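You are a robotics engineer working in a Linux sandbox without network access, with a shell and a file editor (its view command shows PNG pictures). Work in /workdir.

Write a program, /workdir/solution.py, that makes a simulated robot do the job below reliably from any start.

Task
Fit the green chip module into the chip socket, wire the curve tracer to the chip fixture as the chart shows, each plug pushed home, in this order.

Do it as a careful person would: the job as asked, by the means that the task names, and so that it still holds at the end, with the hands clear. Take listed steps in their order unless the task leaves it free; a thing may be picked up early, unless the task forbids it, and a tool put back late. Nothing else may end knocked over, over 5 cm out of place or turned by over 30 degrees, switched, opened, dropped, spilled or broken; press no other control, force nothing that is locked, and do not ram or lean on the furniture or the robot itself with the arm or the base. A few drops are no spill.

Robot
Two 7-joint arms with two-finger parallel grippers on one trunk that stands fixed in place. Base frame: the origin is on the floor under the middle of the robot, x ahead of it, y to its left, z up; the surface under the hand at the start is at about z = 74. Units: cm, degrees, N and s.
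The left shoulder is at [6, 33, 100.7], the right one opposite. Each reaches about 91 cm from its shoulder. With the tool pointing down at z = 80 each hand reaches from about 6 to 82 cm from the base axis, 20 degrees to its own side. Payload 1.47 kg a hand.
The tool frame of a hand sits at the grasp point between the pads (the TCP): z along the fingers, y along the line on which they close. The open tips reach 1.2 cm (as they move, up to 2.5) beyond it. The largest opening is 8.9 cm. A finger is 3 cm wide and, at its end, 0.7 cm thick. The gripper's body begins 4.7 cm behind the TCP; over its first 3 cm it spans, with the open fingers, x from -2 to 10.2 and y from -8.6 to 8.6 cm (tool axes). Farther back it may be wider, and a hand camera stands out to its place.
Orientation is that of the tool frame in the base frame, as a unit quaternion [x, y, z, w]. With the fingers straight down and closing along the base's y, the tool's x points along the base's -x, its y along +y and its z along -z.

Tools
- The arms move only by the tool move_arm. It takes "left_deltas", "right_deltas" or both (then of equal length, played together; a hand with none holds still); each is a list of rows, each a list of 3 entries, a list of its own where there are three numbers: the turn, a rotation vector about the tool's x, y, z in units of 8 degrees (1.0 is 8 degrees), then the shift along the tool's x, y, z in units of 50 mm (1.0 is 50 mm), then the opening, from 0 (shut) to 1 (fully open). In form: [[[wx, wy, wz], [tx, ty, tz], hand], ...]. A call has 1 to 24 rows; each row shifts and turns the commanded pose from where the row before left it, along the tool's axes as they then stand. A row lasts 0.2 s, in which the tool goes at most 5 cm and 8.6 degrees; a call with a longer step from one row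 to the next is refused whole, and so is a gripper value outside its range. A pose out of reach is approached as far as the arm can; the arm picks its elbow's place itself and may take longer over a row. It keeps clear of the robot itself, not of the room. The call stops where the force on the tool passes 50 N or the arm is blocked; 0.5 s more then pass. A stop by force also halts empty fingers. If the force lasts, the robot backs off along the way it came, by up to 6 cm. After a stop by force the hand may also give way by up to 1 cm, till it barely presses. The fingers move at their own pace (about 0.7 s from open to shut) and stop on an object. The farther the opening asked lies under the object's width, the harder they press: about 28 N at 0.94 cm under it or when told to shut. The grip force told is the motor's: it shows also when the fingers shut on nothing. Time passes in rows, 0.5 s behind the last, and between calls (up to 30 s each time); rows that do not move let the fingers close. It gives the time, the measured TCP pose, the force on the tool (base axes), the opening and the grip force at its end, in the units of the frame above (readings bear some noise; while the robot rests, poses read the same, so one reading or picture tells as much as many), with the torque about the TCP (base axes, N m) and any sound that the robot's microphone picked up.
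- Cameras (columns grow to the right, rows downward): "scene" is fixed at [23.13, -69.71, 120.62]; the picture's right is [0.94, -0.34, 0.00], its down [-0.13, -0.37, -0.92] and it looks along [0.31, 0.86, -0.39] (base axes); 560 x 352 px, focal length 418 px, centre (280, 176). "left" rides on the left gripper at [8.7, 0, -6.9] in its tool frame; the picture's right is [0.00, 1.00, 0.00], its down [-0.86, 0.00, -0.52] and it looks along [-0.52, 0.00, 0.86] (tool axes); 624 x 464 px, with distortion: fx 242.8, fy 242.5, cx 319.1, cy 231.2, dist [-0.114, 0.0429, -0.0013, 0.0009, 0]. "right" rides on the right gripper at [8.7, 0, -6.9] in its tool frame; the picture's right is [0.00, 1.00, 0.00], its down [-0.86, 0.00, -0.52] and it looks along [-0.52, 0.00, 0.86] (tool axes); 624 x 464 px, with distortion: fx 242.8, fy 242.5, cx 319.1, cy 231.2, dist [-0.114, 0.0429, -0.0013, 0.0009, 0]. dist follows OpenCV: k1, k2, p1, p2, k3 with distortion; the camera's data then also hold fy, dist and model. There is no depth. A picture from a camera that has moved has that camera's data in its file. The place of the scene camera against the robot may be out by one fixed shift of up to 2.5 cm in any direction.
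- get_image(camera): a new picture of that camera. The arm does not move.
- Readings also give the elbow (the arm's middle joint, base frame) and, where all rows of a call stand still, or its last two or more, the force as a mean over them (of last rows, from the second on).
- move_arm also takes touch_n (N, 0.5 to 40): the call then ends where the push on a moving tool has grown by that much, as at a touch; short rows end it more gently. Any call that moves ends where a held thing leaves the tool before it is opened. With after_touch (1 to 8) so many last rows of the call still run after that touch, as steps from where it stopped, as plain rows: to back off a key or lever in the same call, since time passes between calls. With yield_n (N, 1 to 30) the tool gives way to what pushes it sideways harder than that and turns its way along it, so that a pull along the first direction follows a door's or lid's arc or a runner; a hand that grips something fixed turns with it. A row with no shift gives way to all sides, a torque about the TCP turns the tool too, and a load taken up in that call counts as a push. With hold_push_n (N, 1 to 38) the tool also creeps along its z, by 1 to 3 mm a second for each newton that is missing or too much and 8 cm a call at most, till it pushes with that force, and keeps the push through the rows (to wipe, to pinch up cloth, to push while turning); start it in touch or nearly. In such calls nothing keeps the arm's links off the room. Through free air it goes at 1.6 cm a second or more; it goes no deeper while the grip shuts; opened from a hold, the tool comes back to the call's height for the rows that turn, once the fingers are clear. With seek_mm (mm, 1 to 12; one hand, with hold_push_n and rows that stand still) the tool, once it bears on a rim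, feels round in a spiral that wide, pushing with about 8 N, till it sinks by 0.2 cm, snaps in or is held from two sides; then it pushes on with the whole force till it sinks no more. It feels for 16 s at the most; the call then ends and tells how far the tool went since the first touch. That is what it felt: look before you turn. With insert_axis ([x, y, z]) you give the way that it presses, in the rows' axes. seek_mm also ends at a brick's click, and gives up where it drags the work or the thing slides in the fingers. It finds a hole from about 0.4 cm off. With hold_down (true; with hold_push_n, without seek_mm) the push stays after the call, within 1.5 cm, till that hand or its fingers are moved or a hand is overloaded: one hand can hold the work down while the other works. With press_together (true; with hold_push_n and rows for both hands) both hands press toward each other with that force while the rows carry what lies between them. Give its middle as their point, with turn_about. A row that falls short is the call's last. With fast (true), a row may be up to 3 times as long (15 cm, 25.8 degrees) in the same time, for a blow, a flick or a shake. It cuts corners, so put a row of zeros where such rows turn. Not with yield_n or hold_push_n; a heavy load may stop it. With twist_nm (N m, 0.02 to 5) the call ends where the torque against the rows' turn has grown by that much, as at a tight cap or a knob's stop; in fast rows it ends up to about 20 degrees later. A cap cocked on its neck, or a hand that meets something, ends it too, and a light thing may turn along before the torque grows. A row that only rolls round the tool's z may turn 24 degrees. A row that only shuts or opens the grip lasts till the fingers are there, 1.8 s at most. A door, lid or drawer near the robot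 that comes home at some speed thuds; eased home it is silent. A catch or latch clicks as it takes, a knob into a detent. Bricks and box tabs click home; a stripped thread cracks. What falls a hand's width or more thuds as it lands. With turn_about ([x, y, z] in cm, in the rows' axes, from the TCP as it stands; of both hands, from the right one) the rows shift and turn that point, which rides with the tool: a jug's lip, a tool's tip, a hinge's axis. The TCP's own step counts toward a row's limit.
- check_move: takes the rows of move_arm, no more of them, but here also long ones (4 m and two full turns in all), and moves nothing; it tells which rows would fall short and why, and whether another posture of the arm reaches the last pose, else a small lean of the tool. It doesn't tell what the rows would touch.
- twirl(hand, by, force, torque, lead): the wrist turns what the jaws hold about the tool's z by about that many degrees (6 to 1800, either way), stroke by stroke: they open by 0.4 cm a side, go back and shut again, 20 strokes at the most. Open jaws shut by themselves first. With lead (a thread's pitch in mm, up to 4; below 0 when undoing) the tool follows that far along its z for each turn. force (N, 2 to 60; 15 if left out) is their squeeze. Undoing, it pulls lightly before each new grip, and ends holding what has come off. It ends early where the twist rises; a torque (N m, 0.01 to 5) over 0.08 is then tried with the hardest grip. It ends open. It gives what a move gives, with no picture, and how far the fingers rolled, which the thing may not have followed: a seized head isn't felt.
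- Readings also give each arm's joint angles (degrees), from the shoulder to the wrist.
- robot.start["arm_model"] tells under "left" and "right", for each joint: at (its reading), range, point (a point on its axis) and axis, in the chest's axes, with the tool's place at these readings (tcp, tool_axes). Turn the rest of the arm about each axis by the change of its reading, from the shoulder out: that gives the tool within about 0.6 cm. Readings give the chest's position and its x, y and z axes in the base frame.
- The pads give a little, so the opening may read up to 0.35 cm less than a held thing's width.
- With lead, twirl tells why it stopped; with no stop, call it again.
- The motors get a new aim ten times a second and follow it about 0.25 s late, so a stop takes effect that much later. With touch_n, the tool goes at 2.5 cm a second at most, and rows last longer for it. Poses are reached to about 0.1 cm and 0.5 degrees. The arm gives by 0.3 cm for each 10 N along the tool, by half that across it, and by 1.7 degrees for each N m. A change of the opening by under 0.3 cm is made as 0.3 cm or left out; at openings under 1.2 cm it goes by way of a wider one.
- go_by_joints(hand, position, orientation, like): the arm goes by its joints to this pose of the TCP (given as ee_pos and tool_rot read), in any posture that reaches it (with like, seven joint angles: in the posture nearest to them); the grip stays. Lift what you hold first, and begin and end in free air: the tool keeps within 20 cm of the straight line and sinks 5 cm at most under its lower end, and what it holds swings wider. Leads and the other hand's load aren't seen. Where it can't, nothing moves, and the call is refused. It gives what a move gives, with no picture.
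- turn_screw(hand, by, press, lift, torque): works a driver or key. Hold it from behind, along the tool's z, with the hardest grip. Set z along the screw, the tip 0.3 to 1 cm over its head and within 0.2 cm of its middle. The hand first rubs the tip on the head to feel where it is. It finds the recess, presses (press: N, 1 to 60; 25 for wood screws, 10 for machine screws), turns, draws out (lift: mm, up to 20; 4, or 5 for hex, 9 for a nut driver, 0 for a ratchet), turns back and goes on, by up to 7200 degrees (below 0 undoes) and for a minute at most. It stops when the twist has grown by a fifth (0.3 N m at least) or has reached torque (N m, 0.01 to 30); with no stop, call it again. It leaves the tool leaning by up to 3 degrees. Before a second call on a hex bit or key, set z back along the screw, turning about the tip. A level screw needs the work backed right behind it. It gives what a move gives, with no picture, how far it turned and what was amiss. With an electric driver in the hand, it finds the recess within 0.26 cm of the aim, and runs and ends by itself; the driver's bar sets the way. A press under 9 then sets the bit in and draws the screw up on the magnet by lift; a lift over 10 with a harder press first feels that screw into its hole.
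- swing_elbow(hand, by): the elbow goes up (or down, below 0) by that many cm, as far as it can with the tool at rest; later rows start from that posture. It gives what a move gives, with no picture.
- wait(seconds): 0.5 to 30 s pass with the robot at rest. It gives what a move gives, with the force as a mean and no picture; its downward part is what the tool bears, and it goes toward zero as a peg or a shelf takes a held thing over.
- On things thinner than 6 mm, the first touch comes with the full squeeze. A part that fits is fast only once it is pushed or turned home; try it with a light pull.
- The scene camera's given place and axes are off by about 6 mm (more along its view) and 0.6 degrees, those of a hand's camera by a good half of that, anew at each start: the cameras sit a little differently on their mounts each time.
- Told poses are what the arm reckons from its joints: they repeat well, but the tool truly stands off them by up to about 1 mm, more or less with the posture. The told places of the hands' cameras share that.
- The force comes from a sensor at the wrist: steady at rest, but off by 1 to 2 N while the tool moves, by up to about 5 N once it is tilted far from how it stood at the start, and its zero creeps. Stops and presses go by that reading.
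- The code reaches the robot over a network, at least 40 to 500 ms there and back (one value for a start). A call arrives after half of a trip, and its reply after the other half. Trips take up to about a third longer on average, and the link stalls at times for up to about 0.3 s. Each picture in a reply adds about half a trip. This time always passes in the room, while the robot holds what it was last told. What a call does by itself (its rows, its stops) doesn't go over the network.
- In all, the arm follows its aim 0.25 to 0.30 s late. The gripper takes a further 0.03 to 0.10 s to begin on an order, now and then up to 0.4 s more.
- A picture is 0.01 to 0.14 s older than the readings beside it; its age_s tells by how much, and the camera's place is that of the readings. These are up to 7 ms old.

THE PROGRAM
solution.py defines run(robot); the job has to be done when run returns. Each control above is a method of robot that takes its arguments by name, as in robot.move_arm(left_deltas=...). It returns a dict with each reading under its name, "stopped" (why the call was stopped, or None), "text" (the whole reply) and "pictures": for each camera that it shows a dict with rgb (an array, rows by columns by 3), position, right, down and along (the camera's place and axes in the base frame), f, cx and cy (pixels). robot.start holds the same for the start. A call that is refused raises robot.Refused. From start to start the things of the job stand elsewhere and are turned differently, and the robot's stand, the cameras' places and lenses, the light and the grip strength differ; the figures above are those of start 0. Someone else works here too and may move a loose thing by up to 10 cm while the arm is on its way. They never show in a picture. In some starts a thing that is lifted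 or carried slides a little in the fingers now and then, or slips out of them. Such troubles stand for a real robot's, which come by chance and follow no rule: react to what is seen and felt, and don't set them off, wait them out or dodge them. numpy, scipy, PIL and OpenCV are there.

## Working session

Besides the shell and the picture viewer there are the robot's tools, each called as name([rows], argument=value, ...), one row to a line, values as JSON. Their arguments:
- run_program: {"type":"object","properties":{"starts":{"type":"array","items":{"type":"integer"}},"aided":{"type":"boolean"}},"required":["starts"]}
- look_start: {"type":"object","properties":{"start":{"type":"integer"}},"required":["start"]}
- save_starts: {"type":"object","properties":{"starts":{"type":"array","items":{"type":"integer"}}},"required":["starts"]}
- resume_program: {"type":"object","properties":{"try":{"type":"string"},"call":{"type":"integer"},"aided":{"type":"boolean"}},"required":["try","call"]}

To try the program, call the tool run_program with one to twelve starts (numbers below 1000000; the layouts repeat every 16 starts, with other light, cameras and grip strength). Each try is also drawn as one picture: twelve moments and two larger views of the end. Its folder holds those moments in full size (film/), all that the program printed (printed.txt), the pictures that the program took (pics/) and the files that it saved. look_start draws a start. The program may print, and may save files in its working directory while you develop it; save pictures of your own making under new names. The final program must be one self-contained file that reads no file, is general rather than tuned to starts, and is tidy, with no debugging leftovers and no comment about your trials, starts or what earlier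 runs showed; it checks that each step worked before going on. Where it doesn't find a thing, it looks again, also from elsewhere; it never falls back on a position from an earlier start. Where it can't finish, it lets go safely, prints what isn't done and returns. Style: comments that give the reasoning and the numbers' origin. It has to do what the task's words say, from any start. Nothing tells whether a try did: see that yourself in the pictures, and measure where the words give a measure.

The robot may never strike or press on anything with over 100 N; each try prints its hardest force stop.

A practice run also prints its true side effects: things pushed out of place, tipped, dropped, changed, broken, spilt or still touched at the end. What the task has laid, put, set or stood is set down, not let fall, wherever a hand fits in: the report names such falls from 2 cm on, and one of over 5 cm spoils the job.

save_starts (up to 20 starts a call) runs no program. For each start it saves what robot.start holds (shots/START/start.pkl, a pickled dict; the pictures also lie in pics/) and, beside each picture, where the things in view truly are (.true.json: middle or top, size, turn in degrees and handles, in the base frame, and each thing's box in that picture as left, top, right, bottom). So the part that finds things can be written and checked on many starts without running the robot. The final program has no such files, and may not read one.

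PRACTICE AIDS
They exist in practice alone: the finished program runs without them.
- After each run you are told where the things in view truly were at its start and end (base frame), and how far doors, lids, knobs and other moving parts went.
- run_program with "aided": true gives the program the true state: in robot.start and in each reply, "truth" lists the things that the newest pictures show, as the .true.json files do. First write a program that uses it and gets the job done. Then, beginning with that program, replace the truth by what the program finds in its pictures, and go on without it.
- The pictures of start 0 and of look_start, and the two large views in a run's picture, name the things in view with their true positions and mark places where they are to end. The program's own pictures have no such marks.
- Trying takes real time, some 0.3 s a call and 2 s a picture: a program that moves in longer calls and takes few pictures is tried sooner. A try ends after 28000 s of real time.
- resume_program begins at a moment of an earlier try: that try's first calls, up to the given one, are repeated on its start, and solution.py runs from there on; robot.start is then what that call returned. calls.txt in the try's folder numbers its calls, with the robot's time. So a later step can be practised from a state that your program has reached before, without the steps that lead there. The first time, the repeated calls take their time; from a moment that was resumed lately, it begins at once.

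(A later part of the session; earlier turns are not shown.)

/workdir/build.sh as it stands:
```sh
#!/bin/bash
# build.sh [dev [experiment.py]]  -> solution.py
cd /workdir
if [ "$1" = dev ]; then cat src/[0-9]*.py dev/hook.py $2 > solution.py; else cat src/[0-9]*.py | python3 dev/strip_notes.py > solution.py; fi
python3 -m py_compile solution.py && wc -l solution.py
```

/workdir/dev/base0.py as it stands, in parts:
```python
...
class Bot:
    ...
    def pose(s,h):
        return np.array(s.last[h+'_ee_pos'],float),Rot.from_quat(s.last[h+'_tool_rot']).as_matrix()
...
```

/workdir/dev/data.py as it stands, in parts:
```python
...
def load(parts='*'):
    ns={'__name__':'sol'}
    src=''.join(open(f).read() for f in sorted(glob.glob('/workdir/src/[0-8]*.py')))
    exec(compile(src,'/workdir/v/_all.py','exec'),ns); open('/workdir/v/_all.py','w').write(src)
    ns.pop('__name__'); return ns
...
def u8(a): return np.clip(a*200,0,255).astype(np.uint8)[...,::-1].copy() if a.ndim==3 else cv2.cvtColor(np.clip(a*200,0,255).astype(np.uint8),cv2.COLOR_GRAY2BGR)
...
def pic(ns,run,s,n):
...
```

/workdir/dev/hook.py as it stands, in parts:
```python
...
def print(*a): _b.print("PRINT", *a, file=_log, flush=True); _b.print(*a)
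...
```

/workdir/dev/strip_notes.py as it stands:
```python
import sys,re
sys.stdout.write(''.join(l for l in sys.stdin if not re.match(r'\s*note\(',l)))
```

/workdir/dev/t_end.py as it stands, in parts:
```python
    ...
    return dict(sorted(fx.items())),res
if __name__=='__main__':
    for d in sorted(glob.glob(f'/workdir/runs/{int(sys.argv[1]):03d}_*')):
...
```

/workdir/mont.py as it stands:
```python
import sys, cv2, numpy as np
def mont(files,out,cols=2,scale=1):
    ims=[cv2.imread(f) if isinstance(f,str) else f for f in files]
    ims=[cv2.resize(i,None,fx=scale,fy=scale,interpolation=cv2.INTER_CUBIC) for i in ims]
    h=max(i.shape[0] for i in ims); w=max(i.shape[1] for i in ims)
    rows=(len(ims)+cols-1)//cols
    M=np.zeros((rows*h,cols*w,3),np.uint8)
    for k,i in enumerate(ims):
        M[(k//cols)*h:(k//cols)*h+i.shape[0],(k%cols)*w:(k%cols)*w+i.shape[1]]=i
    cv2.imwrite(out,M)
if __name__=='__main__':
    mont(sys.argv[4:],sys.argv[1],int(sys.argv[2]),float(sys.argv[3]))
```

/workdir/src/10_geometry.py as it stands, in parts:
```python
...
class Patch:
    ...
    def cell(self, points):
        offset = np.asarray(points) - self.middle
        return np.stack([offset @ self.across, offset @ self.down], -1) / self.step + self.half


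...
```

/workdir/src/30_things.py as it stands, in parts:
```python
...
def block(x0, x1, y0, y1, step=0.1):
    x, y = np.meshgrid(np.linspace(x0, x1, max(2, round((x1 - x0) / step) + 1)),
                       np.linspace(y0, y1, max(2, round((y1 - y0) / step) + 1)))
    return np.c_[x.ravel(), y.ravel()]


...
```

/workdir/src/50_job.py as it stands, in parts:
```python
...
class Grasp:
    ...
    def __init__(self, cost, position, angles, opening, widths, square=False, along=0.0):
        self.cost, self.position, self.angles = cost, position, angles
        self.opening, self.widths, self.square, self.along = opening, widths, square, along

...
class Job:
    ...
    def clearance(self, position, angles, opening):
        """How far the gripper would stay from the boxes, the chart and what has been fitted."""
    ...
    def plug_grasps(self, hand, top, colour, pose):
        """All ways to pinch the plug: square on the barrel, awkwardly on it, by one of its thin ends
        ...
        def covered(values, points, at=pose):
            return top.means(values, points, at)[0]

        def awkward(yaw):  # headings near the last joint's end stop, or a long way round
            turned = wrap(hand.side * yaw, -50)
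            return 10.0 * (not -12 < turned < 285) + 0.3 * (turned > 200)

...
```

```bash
            hand.hold(4, hold_push_n=8, seek_mm=5, insert_axis=(-UP @ hand.axes).tolist())
            note("chip seek", hand.position - seat)
        if hand.position[2] > seat[2] + 0.35:
            hand.shift(2 * UP)
            self.set_down(hand, grasp, grasp.position, *grasp.angles)
            return False
        # Let go, then press it home with the shut fingertips on its top.
        hand.shift(hand.load / HARD)
        hand.grip(grasp.opening)
        hand.shift(2.5 * UP)
        hand.grip(0)
        hand.shift(-2.5 * UP, speed=0.3, touch=4)
        hand.press(25 * UP)
        top = (hand.position + gripper_points(0) @ hand.axes.T)[:, 2].min() - socket[2]
        note("chip pressed", top, hand.load)
        hand.shift(3 * UP)
        return top < CHIP[2] + 0.4  # on the rim it would stand 0.6 higher

    # ------------------------------------------------------------ taking up a plug
    def clutter(self, top, colour, pose):
        """Maps of what is not this plug: cords and all, and things too thick to reach over."""
        local = (top.patch.points - at_height(pose, 0)) @ turn("z", pose[2])
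        own = (np.abs(local[..., 1]) < 0.85) & (np.abs(local[..., 0]) < 3.4)
        other = np.max([m * ~own if name in (colour, "black") else m for name, m in top.maps.items()], 0)
        other = cv2.morphologyEx((other > 0.55).astype(np.float32), cv2.MORPH_OPEN, np.ones((2, 2)))
        return other, cv2.morphologyEx(other, cv2.MORPH_OPEN, disc(0.8 / top.patch.step))

    def plug_grasps(self, hand, top, colour, pose):
        """All ways to pinch the plug: square on the barrel, awkwardly on it, by one of its thin ends
        or by its cord. The costs rank them; 1 is about a failed try or a detour by the table."""
        anything, thick = self.clutter(top, colour, pose)
        barrel, middle, ahead = (1.0, 1.35), at_height(pose, AXIS), heading(pose[2])

        def covered(values, points, at=pose):
            return top.means(values, points, at)[0]

        def awkward(yaw):  # headings near the last joint's end stop, or a long way round
            turned = wrap(hand.side * yaw, -50)
            return 10.0 * (not -12 < turned < 285) + 0.3 * (turned > 200)

        for opening in (PLUG_OPENING, 1.8):
            edge, narrow = opening / 2 + 0.75, PLUG_OPENING - opening
            if covered(anything, block(-2.2, 1.4, -edge, edge)) < 0.01:
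                yield Grasp(narrow + awkward(pose[2]), middle + GRIP_ABOVE * UP - GRIP_BACK * ahead,
                            (pose[2], 0, 0), opening, barrel, True, GRIP_BACK)
            for back in (GRIP_BACK, -0.3, 1.4, -1.2, 2.0, -2.0):
                pads = block(-back - 1.6, -back + 1.6, -edge, edge)
                cords = covered(anything, pads)
                across = covered(anything, block(-back - 1.6, -back + 1.6, -0.5, 0.5))
                mess = 2 * cords + 25 * across + 40 * covered(thick, pads)
                for roll, yaw in product((0, 6, -6, 12, -12), (pose[2], pose[2] + 180)):
                    # The lower tip stays just off the table, or off the cords that lie under it.
                    room = BARREL / 2 - (0.35 if cords > 0.01 else 0.1)
                    depth = room - (opening / 2 + 0.7) * abs(np.sin(np.radians(roll)))
                    reach = (finger_reach(opening) - max(depth, 0.15)) * tool(yaw, 0, roll)[:, 2]
                    cost = (1.2 + mess + awkward(yaw) + 0.2 * abs(back - GRIP_BACK) + abs(roll) / 30
                            + 5 * max(0.15 - depth, 0) + 0.3 * (yaw != pose[2]) + narrow / 2)
                    yield Grasp(cost, middle - back * ahead - reach, (yaw, 0, roll), opening, barrel, False, back)
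        # On a thin part the fingers open by 1.2 only, the least that the gripper goes to directly.
        low = TABLE + 0.05 + finger_reach(1.2)
        for back, aside, yaw in product((3.2, -3.2), (0, 0.25, -0.25), (pose[2], pose[2] + 180)):
            pads = block(-back - 1.6, -back + 1.6, aside - 1.35, aside + 1.35)
            cost = 2.2 + 6 * covered(anything, pads) + 40 * covered(thick, pads) + awkward(yaw) + abs(aside)
            position = at_height(middle - back * ahead + aside * heading(pose[2] + 90), low)
            yield Grasp(cost, position, (yaw, 0, 0), 1.2, (0.1, 1.0), False, back)
        for count, spot in enumerate(follow_cord(top, colour, pose)[2:14], 5):
            mess = 25 * covered(self.clutter(top, colour, spot)[0], block(-1.7, 1.7, -1.5, 1.5), spot)
            for yaw in (spot[2], spot[2] + 180):
                yield Grasp(2.8 + count / 20 + mess + awkward(yaw), at_height(spot, low), (yaw, 0, 0), 1.5,
                            (0.05, 0.6), False, count)

    def loose_plugs(self, top, colour, hand):
        """The plugs of a colour that are this hand's to fit, the outermost first."""
        plugs = [pose for pose in find_plugs(top, colour)
                 if all(np.hypot(*(pose - old)[:2]) > 0.7 for old in self.phantoms)]
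        if all(colour not in box.plugged.values() for box in self.boxes):
            # Both ends are loose. They lie a cord apart, on either side of the gap between the boxes.
            plugs = [pose for pose in plugs if hand.side * (self.tracer.local(at_height(pose, 0))[1] + 17) > 0]
        return sorted(plugs, key=lambda pose: -hand.side * pose[1])

    def seek_plug(self, hand, colour):
        """A wide top view and the pose in it of the hand's plug of this colour."""
        for view in self.search(hand):
            wide = self.table_view(view)
            for pose in self.loose_plugs(wide, colour, hand):
                return wide, pose
        raise Stuck(f"no loose {colour} plug was found")

    def pick_plug(self, hand, colour, pose, then=()):
        """Takes the plug and returns the grasp. Where that can't be done it works the plug out of
        its corner, or tries to, and returns None. `then` are poses to be reached next."""
        hand.opening = PLUG_OPENING
        yaw = pose[2] if -12 < wrap(hand.side * pose[2], -50) < 285 else pose[2] + 180
        above = at_height(pose, TRAVEL)
        self.limber(hand, (above, yaw), (at_height(pose, AXIS + GRIP_ABOVE),), (above,), *then)
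        top = self.hover(hand, pose, yaw, AXIS)
        near = [p for p in find_plugs(top, colour) if np.hypot(*(p - pose)[:2]) < 2.5]
        note(colour, "wide", pose, "near", near)
        if not near:
            self.phantoms.append(pose)
            return None
        pose, point = near[0], at_height(near[0], AXIS)
        grasp = self.choose(self.plug_grasps(hand, top, colour, pose))
        note("grasp", None if grasp is None else vars(grasp))
        if grasp is None or (grasp.cost > 3.6 and min(box.distance(point) for box in self.boxes) < 5.5):
            parts = [(point - back * heading(pose[2]), BARREL / 2) for back in (0, 1, -1)]
            parts += [(at_height(spot, AXIS), 0.2) for spot in follow_cord(top, colour, pose)[1:8]]
            if self.rake(hand, parts) or grasp is None:
                return None
        grasp.twist = grasp.angles[0] - pose[2]
        if not self.take(hand, grasp):
            return None
        if grasp.along < 4:
            return grasp
        # Drawn on by its cord, the plug slides to the free place where the cord was taken.
        self.failed.append(grasp)
        behind = at_height(grasp.position - point, 0)
        behind *= (grasp.along + 1) / np.linalg.norm(behind)
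        hand.shift(1.5 * UP, touch=TUG)
        while self.clearance(hand.position + behind, grasp.angles, grasp.opening) < 1 and behind @ behind < 900:
            behind -= heading(self.fixture.yaw)
        hand.shift(behind, touch=TUG)
        hand.shift(-1.2 * UP, touch=3)
        hand.grip(grasp.opening)
        return None

    def lay_plug(self, hand, grasp, wide, colour, beyond):
        """Lays the held plug on a free place from where it can be taken squarely."""
        anchors = [box.jack(i) for box in self.boxes for i, c in box.plugged.items() if c == colour]
        spot = self.free_spot(wide, grasp.position, hand, beyond, *anchors[:1])
        note("lay", colour, self.box_at(hand).local(at_height(spot, 74)), "beyond", beyond)
        self.set_down(hand, grasp, at_height(spot, 0) - grasp.along * heading(spot[2]), spot[2] + grasp.twist)

    # ------------------------------------------------------------ a lead under the fixture
    def free_leads(self):
        """A lead with a plug behind the line of the fixture's face runs under that box."""
        wide = self.table_view(self.lookout(self.right, (3, -17)))
        for colour in COLOURS:
            plugs = self.loose_plugs(wide, colour, self.right)
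            if any(self.fixture.local(at_height(pose, 0))[0] > 0 for pose in plugs):
                self.free_lead(colour)

    def free_lead(self, colour):
        """Draws the lead's right end forward and outward until its cord has left the box. The feet
        are lower than a cord is thick, so where it is pinned the other hand tips the box back."""
        hand, box = self.right, self.fixture
        for _ in range(4):
            grasp = self.pick_plug(hand, colour, self.seek_plug(hand, colour)[1])
            if grasp is None:
                continue
            way = [box.point(-12, min(box.local(grasp.position)[1], -18), 6)]
            way += [box.point(-18 - more, -28 - more, 8) for more in (0, 2, 4)]
            hand.shift(2 * UP, touch=TUG)
            free = hand.move((way[0],), (way[1],), touch=3)
            for step in (1, 2):
                if free or not grasp.held_by(hand):
                    break
                with self.tipped(box):
                    hand.move(*[(place,) for place in way[2 * step - 2:step + 1]], touch=TUG)
                    note("drawn", hand.load, box.local(hand.position))
                free = hand.move((way[step + 1],), touch=3)
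            if grasp.held_by(hand):
                self.set_down(hand, grasp, box.point(-12, -22, 0), hand.angles[0])
                break
        relocate_box(self.lookout(hand), box)

    @contextmanager
    def tipped(self, box):
        """Bearing on the top right over the rear feet, a drag of 1.3 cm lifts the front as much.
        Half a centimetre more is asked for, which the arm gives."""
        with self.held_down(box, [(box.depth - 1, 11)], 25) as helper:
            helper.shift(1.8 * heading(box.yaw), speed=0.25)
            note("tipped", box.local(helper.position + helper.axes @ [-1.5, 0, 2.48]), helper.load)
            try:
                yield
            finally:
                helper.shift(-1.8 * heading(box.yaw), speed=0.2)

    # ------------------------------------------------------------ into the jacks
    def jack_angles(self, hand, box, index):
        """The hand is upright at a jack, or leans outward round the plug's axis to gain reach or to
        leave room for the hand that may have to hold the box."""
        crowded = hand.side * box.offsets[index] < -4
        return box.yaw, 0, -hand.side * max(hand.lean(box.jack(index) + GRIP_ABOVE * UP), 10 * crowded)

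    def sighting(self, hand, box, index, aside=5):
        """Where the hand looks at a jack from: a little aside, so that the fingers don't hide it."""
        return box.point(-7.5, box.offsets[index] + aside * hand.side, 12.5)

    def connect(self, box, index, colour):
        """Puts a plug of this colour into a jack."""
        hand, tugs = self.hand_at(box), 0
        for _ in range(TRIES):
            wide, pose = self.seek_plug(hand, colour)
            angles, sighting = self.jack_angles(hand, box, index), self.sighting(hand, box, index)
            home = box.jack(index) + tool(*angles) @ [PIN + GRIP_BACK - 1, 0, -GRIP_ABOVE]
            grasp = self.pick_plug(hand, colour, pose, [(sighting, box.yaw),
                                                        (home - 5 * heading(box.yaw), *angles), (home,)])
            if grasp is None:
                continue
            carried = sighted = snapped = False
            if grasp.square:
                self.make_way(hand, box.jack(index))
                carried = hand.move((at_height(hand.position, sighting[2]),), (sighting, box.yaw), touch=TUG)
                tugs += not carried and grasp.held_by(hand)
                note("carried", carried, hand.load, hand.width)
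            sighted = carried and self.sight(hand, box, index)
            if sighted and grasp.held_by(hand):
                pin = Insertion(hand, box, index, grasp.position[2] - AXIS)
                snapped = self.push_home(pin, box, index, pin.enter(self.jack_angles(hand, box, index)))
            if grasp.held_by(hand):
                beyond = max([hand.side * box.offsets[i] + 4.5 for i in box.plugged], default=-np.inf)
                self.lay_plug(hand, grasp, wide, colour, beyond)
            elif sighted:
                box.plugged[index] = colour
                self.inspect(box, [index], doubt=not snapped)
                if index in box.plugged:
                    return
            if carried and not sighted:
                self.find_again(box)
            if tugs == 2:
                tugs = 0
                self.free_lead(colour)
        raise Stuck(f"the {colour} plug would not go into the {box.name}")

    def sight(self, hand, box, index):
        """Takes a fresh fix on the box, which may have been nudged since it was last seen."""
        before = box.pose.copy()
        found = relocate_box(hand.look(), box)
        if not found and hand.move((self.sighting(hand, box, index, -4),), touch=TUG):
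            found = relocate_box(hand.look(), box)
        note("sighted", found, box.pose - before)
        return found

    def push_home(self, pin, box, index, entered):
        """Ends an insertion, see Insertion.finish(). True if the plug snapped home."""
        if entered:
            pin.push_on(PIN + 0.15, 30)  # any deeper without a snap, the box is sliding away
        if entered and not pin.home:
            note("sliding", pin.depth, pin.hand.load)
            # Held far from the jack's line, the box would only swing round the fingertips.
            line = -pin.hand.side * box.offsets[index]
            spots = [(8, line + 10), (5, line + 10), (4, line + 14), (4, box.length)]
            with self.held_down(box, spots, 30):
                pin.push_on(pin.depth + 0.8, 42)
                pin.finish()
        else:
            pin.finish()
        return pin.home

    def inspect(self, box, indices, doubt=False):
        """Looks at plugs in their jacks. One that stands out, or is in doubt, is pushed again. A jack
        that is empty from two sides counts as free."""
        hand, seen = self.hand_at(box), {}
        for aside in (4, -4):
            self.travel(hand, box.point(-4, box.offsets[indices].mean() + aside * hand.side, 15), box.yaw)
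            view, before = hand.look(), box.pose.copy()
            relocate_box(view, box)
            for index in indices:
                out = stand_out(view, box, index, box.plugged[index])
                note("inspect", box.name, index, box.plugged[index], out, box.pose - before)
                if out is not None:
                    seen[index] = min(out, seen.get(index, out))
            if len(seen) == len(indices) and max(seen.values()) < PROUD:
                break
        for index in indices:
            if index not in seen:
                del box.plugged[index]
            elif doubt or seen[index] >= PROUD:
                self.push_again(hand, box, index, seen[index])

    def push_again(self, hand, box, index, out):
        """Takes a plug where it stands in its jack and pushes it home."""
        angles, hand.opening = self.jack_angles(hand, box, index), PLUG_OPENING
        axes = tool(*angles)
        place = box.jack(index) + axes @ [out - PIN + GRIP_BACK, 0, -GRIP_ABOVE]
        note("push again", index, out)
        self.travel(hand, place - 2.5 * axes[:, 2], *angles)
        hand.shift(place - 1.6 * axes[:, 2] - hand.position)
        if hand.shift(place - hand.position, speed=0.4, touch=4):
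            hand.tare()
            hand.grip(0)
            self.push_home(Insertion(hand, box, index, GRIP_ABOVE), box, index, True)

    # ------------------------------------------------------------ the order of the leads
    def shade_limit(self, box, index, pose):
        """How far outward a cord will hang once the plug at this pose has been taken to this jack.
        Carried inward, a cord doubles back about half way."""
        side = self.hand_at(box).side
        jack, plug = side * box.offsets[index], side * box.local(at_height(pose, 0))[1]
        return max(jack, (jack + plug) / 2) + 4.5

    def in_the_way(self, box, index, colour, plugs):
        """The colours of those loose plugs that the cord of this one would come to hang over."""
        if colour not in plugs:
            return []
        limit = self.shade_limit(box, index, plugs[colour])
        return [other for other, pose in plugs.items()
                if other != colour and self.shaded(self.hand_at(box), at_height(pose, 0), limit)]

    def survey(self, box):
        """A wide top view and the poses of the plugs, by colour, that are still to go into a box."""
        hand = self.hand_at(box)
        wide = self.table_view(self.lookout(hand))
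        return wide, {colour: pose for colour in COLOURS if colour not in box.plugged.values()
                      for pose in self.loose_plugs(wide, colour, hand)[:1]}

    def wire_box(self, box, jacks, in_order):
        """Fills the jacks, {colour: index}, after moving aside the plugs that cords would cover."""
        hand, moves, given_up = self.hand_at(box), 0, []
        while todo := [c for c, index in jacks.items() if index not in box.plugged and c not in given_up]:
            wide, plugs = self.survey(box)
            covered = {colour: self.in_the_way(box, jacks[colour], colour, plugs) for colour in todo}
            colour = todo[0] if in_order else min(todo, key=lambda c: len(covered[c]) + 9 * (c not in plugs))
            note("next", colour, covered)
            if covered[colour] and moves < 4:
                moves, other = moves + 1, covered[colour][0]
                before = todo[:todo.index(other)] if in_order and other in todo else [colour]
                beyond = max(self.shade_limit(box, jacks[c], plugs[c]) for c in before if c in plugs)
                grasp = self.pick_plug(hand, other, plugs[other])
                if grasp is not None:
                    self.lay_plug(hand, grasp, wide, other, beyond)
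                continue
            try:
                self.connect(box, jacks[colour], colour)
            except Stuck as trouble:
                print("Trouble:", trouble)
                given_up.append(colour)
            moves, self.phantoms, self.failed = 0, [], []

    def missing(self):
        """What is still to be done, in words."""
        steps = [] if self.chip_fitted else ["the chip module into its socket"]
        return steps + [f"the {colour} lead into the {box.name}" for box in self.boxes
                        for colour in COLOURS if colour not in box.plugged.values()]

    def wire(self):
        """The tracer's ends come first: that gives each lead the slack to lay its other end aside.
        The connections are then completed in the order of the chart, and all are looked over."""
        self.free_leads()
        for _ in range(ROUNDS):
            self.wire_box(self.tracer, {c: COLOURS.index(c) for c in COLOURS[::-1]}, in_order=False)
            self.wire_box(self.fixture, dict(self.wiring), in_order=True)
            for box in self.boxes:
                if box.plugged:
                    self.inspect(box, list(box.plugged))
            if not self.missing():
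                break
        self.chip_fitted = chip_in_socket(self.socket_view(), self.fixture)

    def stand_clear(self):
        """Sets down whatever a hand still holds, and lifts both hands away."""
        for hand in self.hands:
            if hand.opening == 0 and hand.width > 0.15:
                hand.shift((AXIS + GRIP_ABOVE - hand.position[2]) * UP, speed=0.5, touch=3)
                hand.grip(hand.width + 1.0)
            if all(box.pose is not None for box in self.boxes):
                self.travel(hand, self.lookout_place(hand), 0)


TRIES, ROUNDS, PROUD = 7, 1, 9


def run(robot):
    job = Job(robot)
    try:
        job.get_bearings()
        job.fit_chip()
        job.wire()
    except (Stuck, robot.Refused) as trouble:
        print("Stopped:", trouble)
    job.stand_clear()
    print("Not done: " + "; ".join(job.missing()) if job.missing() else "Done.")
EOF
sed -i 's/^from contextlib import contextmanager/from contextlib import contextmanager\nfrom itertools import product/' src/10_geometry.py
./build.sh dev; python3 -m pyflakes solution.py 2>/dev/null | head
```

```text
1657 solution.py
```

```bash
cd /workdir; sed -i 's/^        self.opening, self.widths, self.square, self.along = opening, widths, square, along$/&\n        self.twist = 0.0  # the hand'"'"'s heading against the thing'"'"'s/' src/50_job.py; grep -h "# took" runs/013_*/log.txt | grep -o "width .*" | sort | uniq -c; grep -n "PIC.*hover\|# grasp\|wide" runs/013_start53/log.txt | sed 's/np.float64//g; s/array//g' | cut -c1-200 | head -40
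```

```text
      4 width 0.00
      2 width 1.09
      2 width 1.12
      1 width 1.16
     40 width 1.19
     24 width 1.20
     11 width 1.21
     36 width 1.22
     32 width 1.23
     10 width 1.24
    111 width 1.25
      1 width 1.53
      1 width 1.58
      1 width 2.58
      4 width 2.59
      4 width 2.60
      2 width 2.61
      1 width 2.64
31:27 PIC 12 right hover/fit_chip
66:55 PIC 17 left hover/pick_plug/connect
67:  # green wide [41.7 34.6 87. ] near [([41.74, 34.87, 87.  ])]
68:  # grasp {'cost': (0.0), 'position': ([41.71, 34.27, 76.65]), 'angles': ((87.0), 0, 0), 'opening': 2.2, 'square': True, 'along': 0.0, 'twist': 0.0}
124:102 PIC 22 left hover/pick_plug/connect
125:  # black wide [45.87 43.87 84.  ] near [([45.92, 44.1 , 84.5 ])]
126:  # grasp {'cost': (0.0), 'position': ([45.87, 43.5 , 76.65]), 'angles': ((84.5), 0, 0), 'opening': 2.2, 'square': True, 'along': 0.0, 'twist': 0.0}
157:126 PIC 27 left hover/pick_plug/connect
158:  # blue wide [43.19 54.37 78.5 ] near [([43.22, 54.65, 79.  ])]
159:  # grasp {'cost': (0.0), 'position': ([43.1 , 54.06, 76.65]), 'angles': ((79.0), 0, 0), 'opening': 2.2, 'square': True, 'along': 0.0, 'twist': 0.0}
193:153 PIC 32 left hover/pick_plug/connect
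194:  # yellow wide [54.48 52.74 82.  ] near [([54.5 , 53.08, 83.5 ])]
195:  # grasp {'cost': (0.0), 'position': ([54.44, 52.48, 76.65]), 'angles': ((83.5), 0, 0), 'opening': 2.2, 'square': True, 'along': 0.0, 'twist': 0.0}
230:181 PIC 38 left hover/pick_plug/connect
231:  # red wide [36.32 41.74 78.  ] near [([36.35, 41.92, 78.  ])]
232:  # grasp {'cost': (0.0), 'position': ([36.23, 41.33, 76.65]), 'angles': ((78.0), 0, 0), 'opening': 2.2, 'square': True, 'along': 0.0, 'twist': 0.0}
281:218 PIC 44 right hover/pick_plug/connect
282:  # red wide [ 32.5    3.74 268.5 ] near [([ 32.56,   3.61, 269.5 ])]
283:  # grasp {'cost': (6.9614121627807615), 'position': ([32.54,  1.61, 76.83]), 'angles': ((269.5), 0, 0), 'opening': 1.8, 'square': False, 'along': -2.0, 'twist': 0.0}
291:226 PIC 46 right hover/pick_plug/connect
292:  # red wide [ 32.44   3.8  269.5 ] near [([ 32.51,   3.63, 270.  ])]
293:  # grasp {'cost': (7.553866691589356), 'position': ([32.51,  1.63, 76.83]), 'angles': ((450.0), 0, 0), 'opening': 1.8, 'square': False, 'along': -2.0, 'twist': 0.0}
303:236 PIC 48 right hover/pick_plug/connect
304:  # red wide [ 32.42   3.74 270.  ] near [([ 32.5 ,   3.61, 269.5 ])]
305:  # grasp {'cost': (7.56321647644043), 'position': ([32.52,  5.61, 76.83]), 'angles': ((269.5), 0, 0), 'opening': 2.2, 'square': False, 'along': 2.0, 'twist': 0.0}
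313:244 PIC 50 right hover/pick_plug/connect
314:  # red wide [ 32.4    3.82 269.  ] near [([ 32.48,   3.62, 269.5 ])]
315:  # grasp {'cost': (8.189490203857423), 'position': ([32.5 ,  5.62, 76.83]), 'angles': ((449.5), 0, 0), 'opening': 2.2, 'square': False, 'along': 2.0, 'twist': 0.0}
325:254 PIC 52 right hover/pick_plug/connect
326:  # red wide [ 32.37   3.76 270.5 ] near [([ 32.47,   3.63, 270.5 ])]
327:  # grasp {'cost': (7.117511062622071), 'position': ([32.45,  5.63, 76.83]), 'angles': ((270.5), 0, 0), 'opening': 2.2, 'square': False, 'along': 2.0, 'twist': 0.0}
335:262 PIC 54 right hover/pick_plug/connect
336:  # red wide [ 32.44   3.79 270.5 ] near [([ 32.45,   3.6 , 270.5 ])]
337:  # grasp {'cost': (7.1205918502807615), 'position': ([32.47,  1.6 , 76.83]), 'angles': ((270.5), 0, 0), 'opening': 1.8, 'square': False, 'along': -2.0, 'twist': 0.0}
345:270 PIC 56 right hover/pick_plug/connect
346:  # red wide [ 32.36   3.85 270.5 ] near [([ 32.42,   3.62, 270.5 ])]
347:  # grasp {'cost': (7.790834732055664), 'position': ([32.44,  1.62, 76.83]), 'angles': ((450.5), 0, 0), 'opening': 1.8, 'square': False, 'along': -2.0, 'twist': 0.0}
357:280 PIC 58 right hover/pick_plug/connect
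358:  # red wide [ 32.36   3.81 270.5 ] near [([ 32.43,   3.64, 270.  ])]
359:  # grasp {'cost': (9.389620650477164), 'position': ([32.19,  5.04, 76.92]), 'angles': ((270.0), 0, 6), 'opening': 1.8, 'square': False, 'along': 1.4, 'twist': 0.0}
```

```bash
cd /workdir; grep -B8 "# took.*width 0.00" runs/013_*/log.txt | grep "# grasp\|# took" | sed 's/np.float64//g; s/array//g' | cut -c1-220
cat > dev/t_grasp.py <<'EOF'
import re
from data import *
ns=load(); ns['note']=lambda *a:None
class R: start={f'{h}_gripper_width':8.89 for h in('left','right')}
def job_for(boxes):
    j=ns['Job'](R()); j.boxes=j.tracer,j.fixture=boxes; j.chip_fitted=True; return j
def show(run,s,n,colour,pose):
    v,boxes=pic(ns,run,s,n); j=job_for(boxes); hand=j.left if v.tcp[1]>boxes[0].pose[1]-17 else j.right
    top=ns['TopView'](v,boxes,ns['at_height'](pose,ns['AXIS']),(28,28),0.06)
    G=[g for g in sorted(j.plug_grasps(hand,top,colour,np.array(pose)),key=lambda g:g.cost) if j.clearance(g.position,g.angles,g.opening)>0.3]
    im=u8(top.image)
    for k,g in enumerate(G[:4]):
        print(s,n,colour,'%.2f'%g.cost,g.position,np.array(g.angles),g.opening,g.along,g.square)
        if k==0:
            A=ns['tool'](*g.angles)
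            for sg in(1,-1):
                P=[g.position+A@[x,sg*(g.opening/2+y),2.48] for x,y in((-1.5,0),(1.5,0),(1.5,.7),(-1.5,.7))]
                cv2.polylines(im,[np.round(top.patch.cell(P)).astype(np.int32)],True,(255,0,255),1)
    return im[60:-60,60:-60]
if __name__=='__main__':
    ims=[]
    for f in sorted(glob.glob(f'/workdir/runs/{int(sys.argv[1]):03d}_*/log.txt')):
        t=open(f).read().replace('np.float64','').replace('array',''); s=int(f.split('start')[1].split('/')[0]); seen=set()
        for m in re.finditer(r"PIC (\d+) \w+ hover/pick.*\n  # (\w+) wide .* near \[\(\[(.*?)\]\).*\n  # grasp (None|\{'cost': \(?([\d.]+))",t):
            if (m[4]=='None' or float(m[5])>2.0) and m[2] not in seen:
                seen.add(m[2]); print('old',m[5]); ims.append(show(int(sys.argv[1]),s,int(m[1]),m[2],[float(x) for x in m[3].split(',')]))
    while len(ims)%4: ims.append(ims[0]*0)
    cv2.imwrite('/workdir/v/p.png',np.vstack([np.hstack(ims[i:i+4]) for i in range(0,len(ims),4)]))
EOF
cd dev; python3 t_grasp.py 13
```

```text
runs/013_start50/log.txt-  # grasp {'cost': (1.534220609664917), 'position': ([43.38,  0.14, 76.83]), 'angles': ((267.0), 0, 0), 'opening': 2.2, 'square': False, 'along': 1.4, 'twist': 0.0}
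runs/013_start50/log.txt:  # took [43.38  0.14 76.83] ((267.0), 0, 0) short 0.41 width 0.00
runs/013_start50/log.txt-  # grasp {'cost': (1.5435445308685303), 'position': ([43.6 , -0.72, 76.83]), 'angles': ((270.0), 0, 0), 'opening': 2.2, 'square': False, 'along': 0.6, 'twist': 0.0}
runs/013_start50/log.txt:  # took [43.6  -0.72 76.83] ((270.0), 0, 0) short 0.39 width 0.00
runs/013_start51/log.txt-  # grasp {'cost': (1.434387001991272), 'position': ([49.65,  0.43, 76.83]), 'angles': ((119.5), 0, 0), 'opening': 2.2, 'square': False, 'along': 1.4, 'twist': 0.0}
runs/013_start51/log.txt:  # took [49.65  0.43 76.83] ((119.5), 0, 0) short 0.37 width 0.00
runs/013_start55/log.txt:  # took [ 63.05 -33.7   77.28] ((227.0), 0, 0) short 0.08 width 0.00
old None
old None
old None
old 6.9614121627807615
53 44 red 2.91 [32.28  0.41 76.53] [269.5   0.    0. ] 1.2 -3.2 False
53 44 red 3.09 [32.53  0.41 76.53] [269.5   0.    0. ] 1.2 -3.2 False
53 44 red 3.21 [32.28  0.41 76.53] [449.5   0.    0. ] 1.2 -3.2 False
53 44 red 3.39 [32.53  0.41 76.53] [449.5   0.    0. ] 1.2 -3.2 False
old None
old 5.00382568359375
53 85 blue 2.20 [33.93  0.1  76.53] [273.   0.   0.] 1.2 -3.2 False
53 85 blue 2.45 [34.18  0.12 76.53] [273.   0.   0.] 1.2 -3.2 False
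53 85 blue 2.45 [33.68  0.09 76.53] [273.   0.   0.] 1.2 -3.2 False
53 85 blue 2.50 [33.93  0.1  76.53] [453.   0.   0.] 1.2 -3.2 False
old None
old 2.2940407848358157
56 48 red 2.28 [45.49 -9.78 76.83] [273.5   0.    0. ] 1.8 1.4 False
56 48 red 2.45 [ 45.53 -14.39  76.53] [273.5   0.    0. ] 1.2 -3.2 False
56 48 red 2.49 [45.46 -9.18 76.83] [273.5   0.    0. ] 1.8 2.0 False
56 48 red 2.55 [45.38 -7.99 76.53] [273.5   0.    0. ] 1.2 3.2 False
old 2.95
56 61 yellow 3.15 [ 56.92 -11.23  76.53] [285.   0.   0.] 1.5 7 False
56 61 yellow 3.20 [ 56.66 -10.27  76.53] [285.   0.   0.] 1.5 8 False
56 61 yellow 3.25 [56.4  -9.3  76.53] [285.   0.   0.] 1.5 9 False
56 61 yellow 3.30 [56.06 -8.36 76.53] [290.   0.   0.] 1.5 10 False
old None
old 2.823814420700073
58 60 green 1.26 [61.1  28.99 76.83] [354.5   0.    0. ] 2.2 0.6 False
58 60 green 1.42 [60.31 29.06 76.83] [354.5   0.    0. ] 2.2 1.4 False
58 60 green 1.44 [62.   28.9  76.83] [354.5   0.    0. ] 2.2 -0.3 False
58 60 green 1.46 [61.1  28.99 76.83] [354.5   0.    0. ] 1.8 0.6 False
old None
old 2.85
62 155 green 3.05 [50.2  -3.02 76.53] [302.   0.   0.] 1.5 5 False
62 155 green 3.10 [49.67 -2.17 76.53] [302.   0.   0.] 1.5 6 False
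62 155 green 3.15 [49.06 -1.37 76.53] [307.   0.   0.] 1.5 7 False
62 155 green 3.20 [48.53 -0.52 76.53] [302.   0.   0.] 1.5 8 False
```

View /workdir/v/p.png

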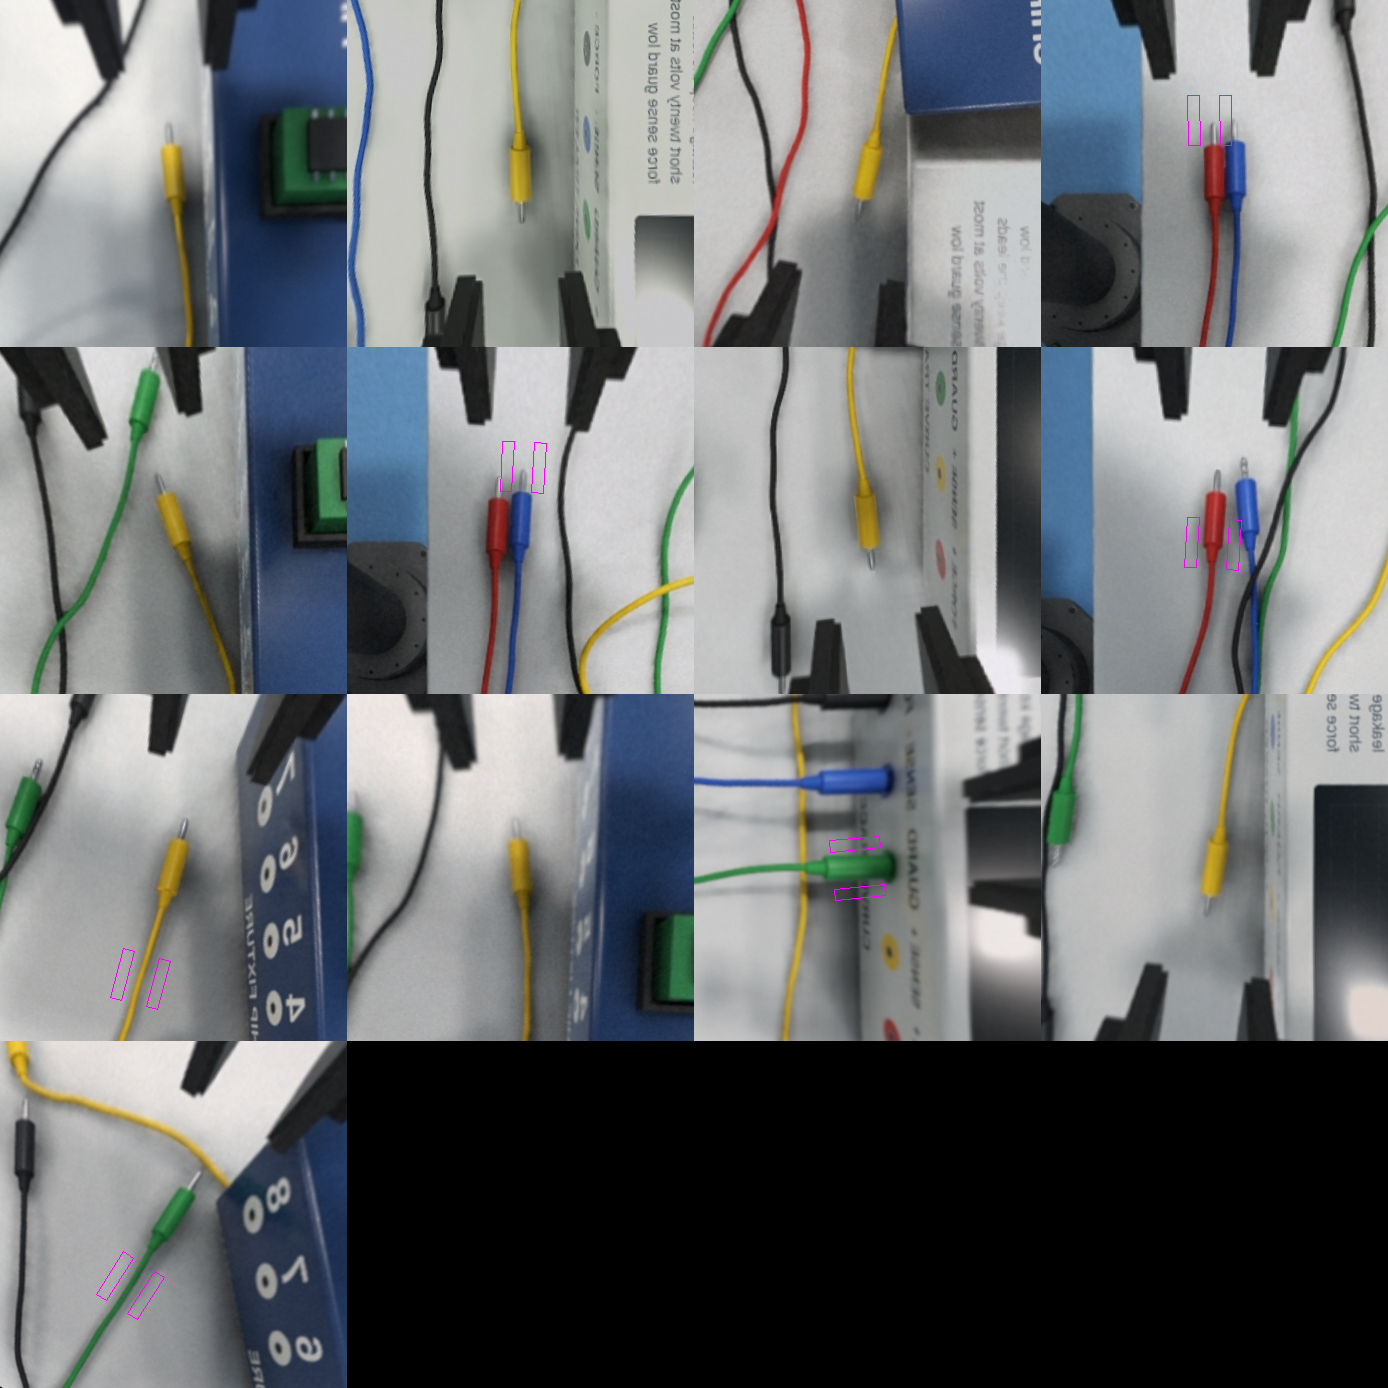

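```bash
cd /workdir; python3 - <<'EOF'
p='src/50_job.py'; s=open(p).read()
s=s.replace('''product((3.2, -3.2), (0, 0.25, -0.25), (pose[2], pose[2] + 180)):
            pads = block(-back - 1.6, -back + 1.6, aside - 1.35, aside + 1.35)
            cost = 2.2 + 6 * covered(anything, pads) + 40 * covered(thick, pads) + awkward(yaw) + abs(aside)
''','''product((3.2, -3.2), (0, 0.3, -0.3), (pose[2], pose[2] + 180)):
            pads = block(-back - 1.6, -back + 1.6, aside - 1.35, aside + 1.35)
            beside = covered(thick, pads + [back, 0])  # a neighbour's bare pin doesn't show; its barrel does
            cost = (2.2 + 6 * covered(anything, pads) + 40 * covered(thick, pads) + 4 * beside
                    + awkward(yaw) + abs(aside) / 2)
''')
open(p,'w').write(s)
EOF
./build.sh dev; cd dev; python3 t_grasp.py 13 | grep "^53"
```

```text
1660 solution.py
53 44 red 3.16 [32.23  0.41 76.53] [269.5   0.    0. ] 1.2 -3.2 False
53 44 red 3.46 [32.23  0.41 76.53] [449.5   0.    0. ] 1.2 -3.2 False
53 44 red 3.85 [31.7  14.54 76.53] [279.5   0.    0. ] 1.5 11 False
53 44 red 3.91 [32.29  6.81 76.53] [269.5   0.    0. ] 1.2 3.2 False
53 85 blue 2.90 [34.23  0.12 76.53] [273.   0.   0.] 1.2 -3.2 False
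53 85 blue 3.13 [33.93  0.1  76.53] [273.   0.   0.] 1.2 -3.2 False
53 85 blue 3.20 [34.23  0.12 76.53] [453.   0.   0.] 1.2 -3.2 False
53 85 blue 3.43 [33.93  0.1  76.53] [453.   0.   0.] 1.2 -3.2 False
```

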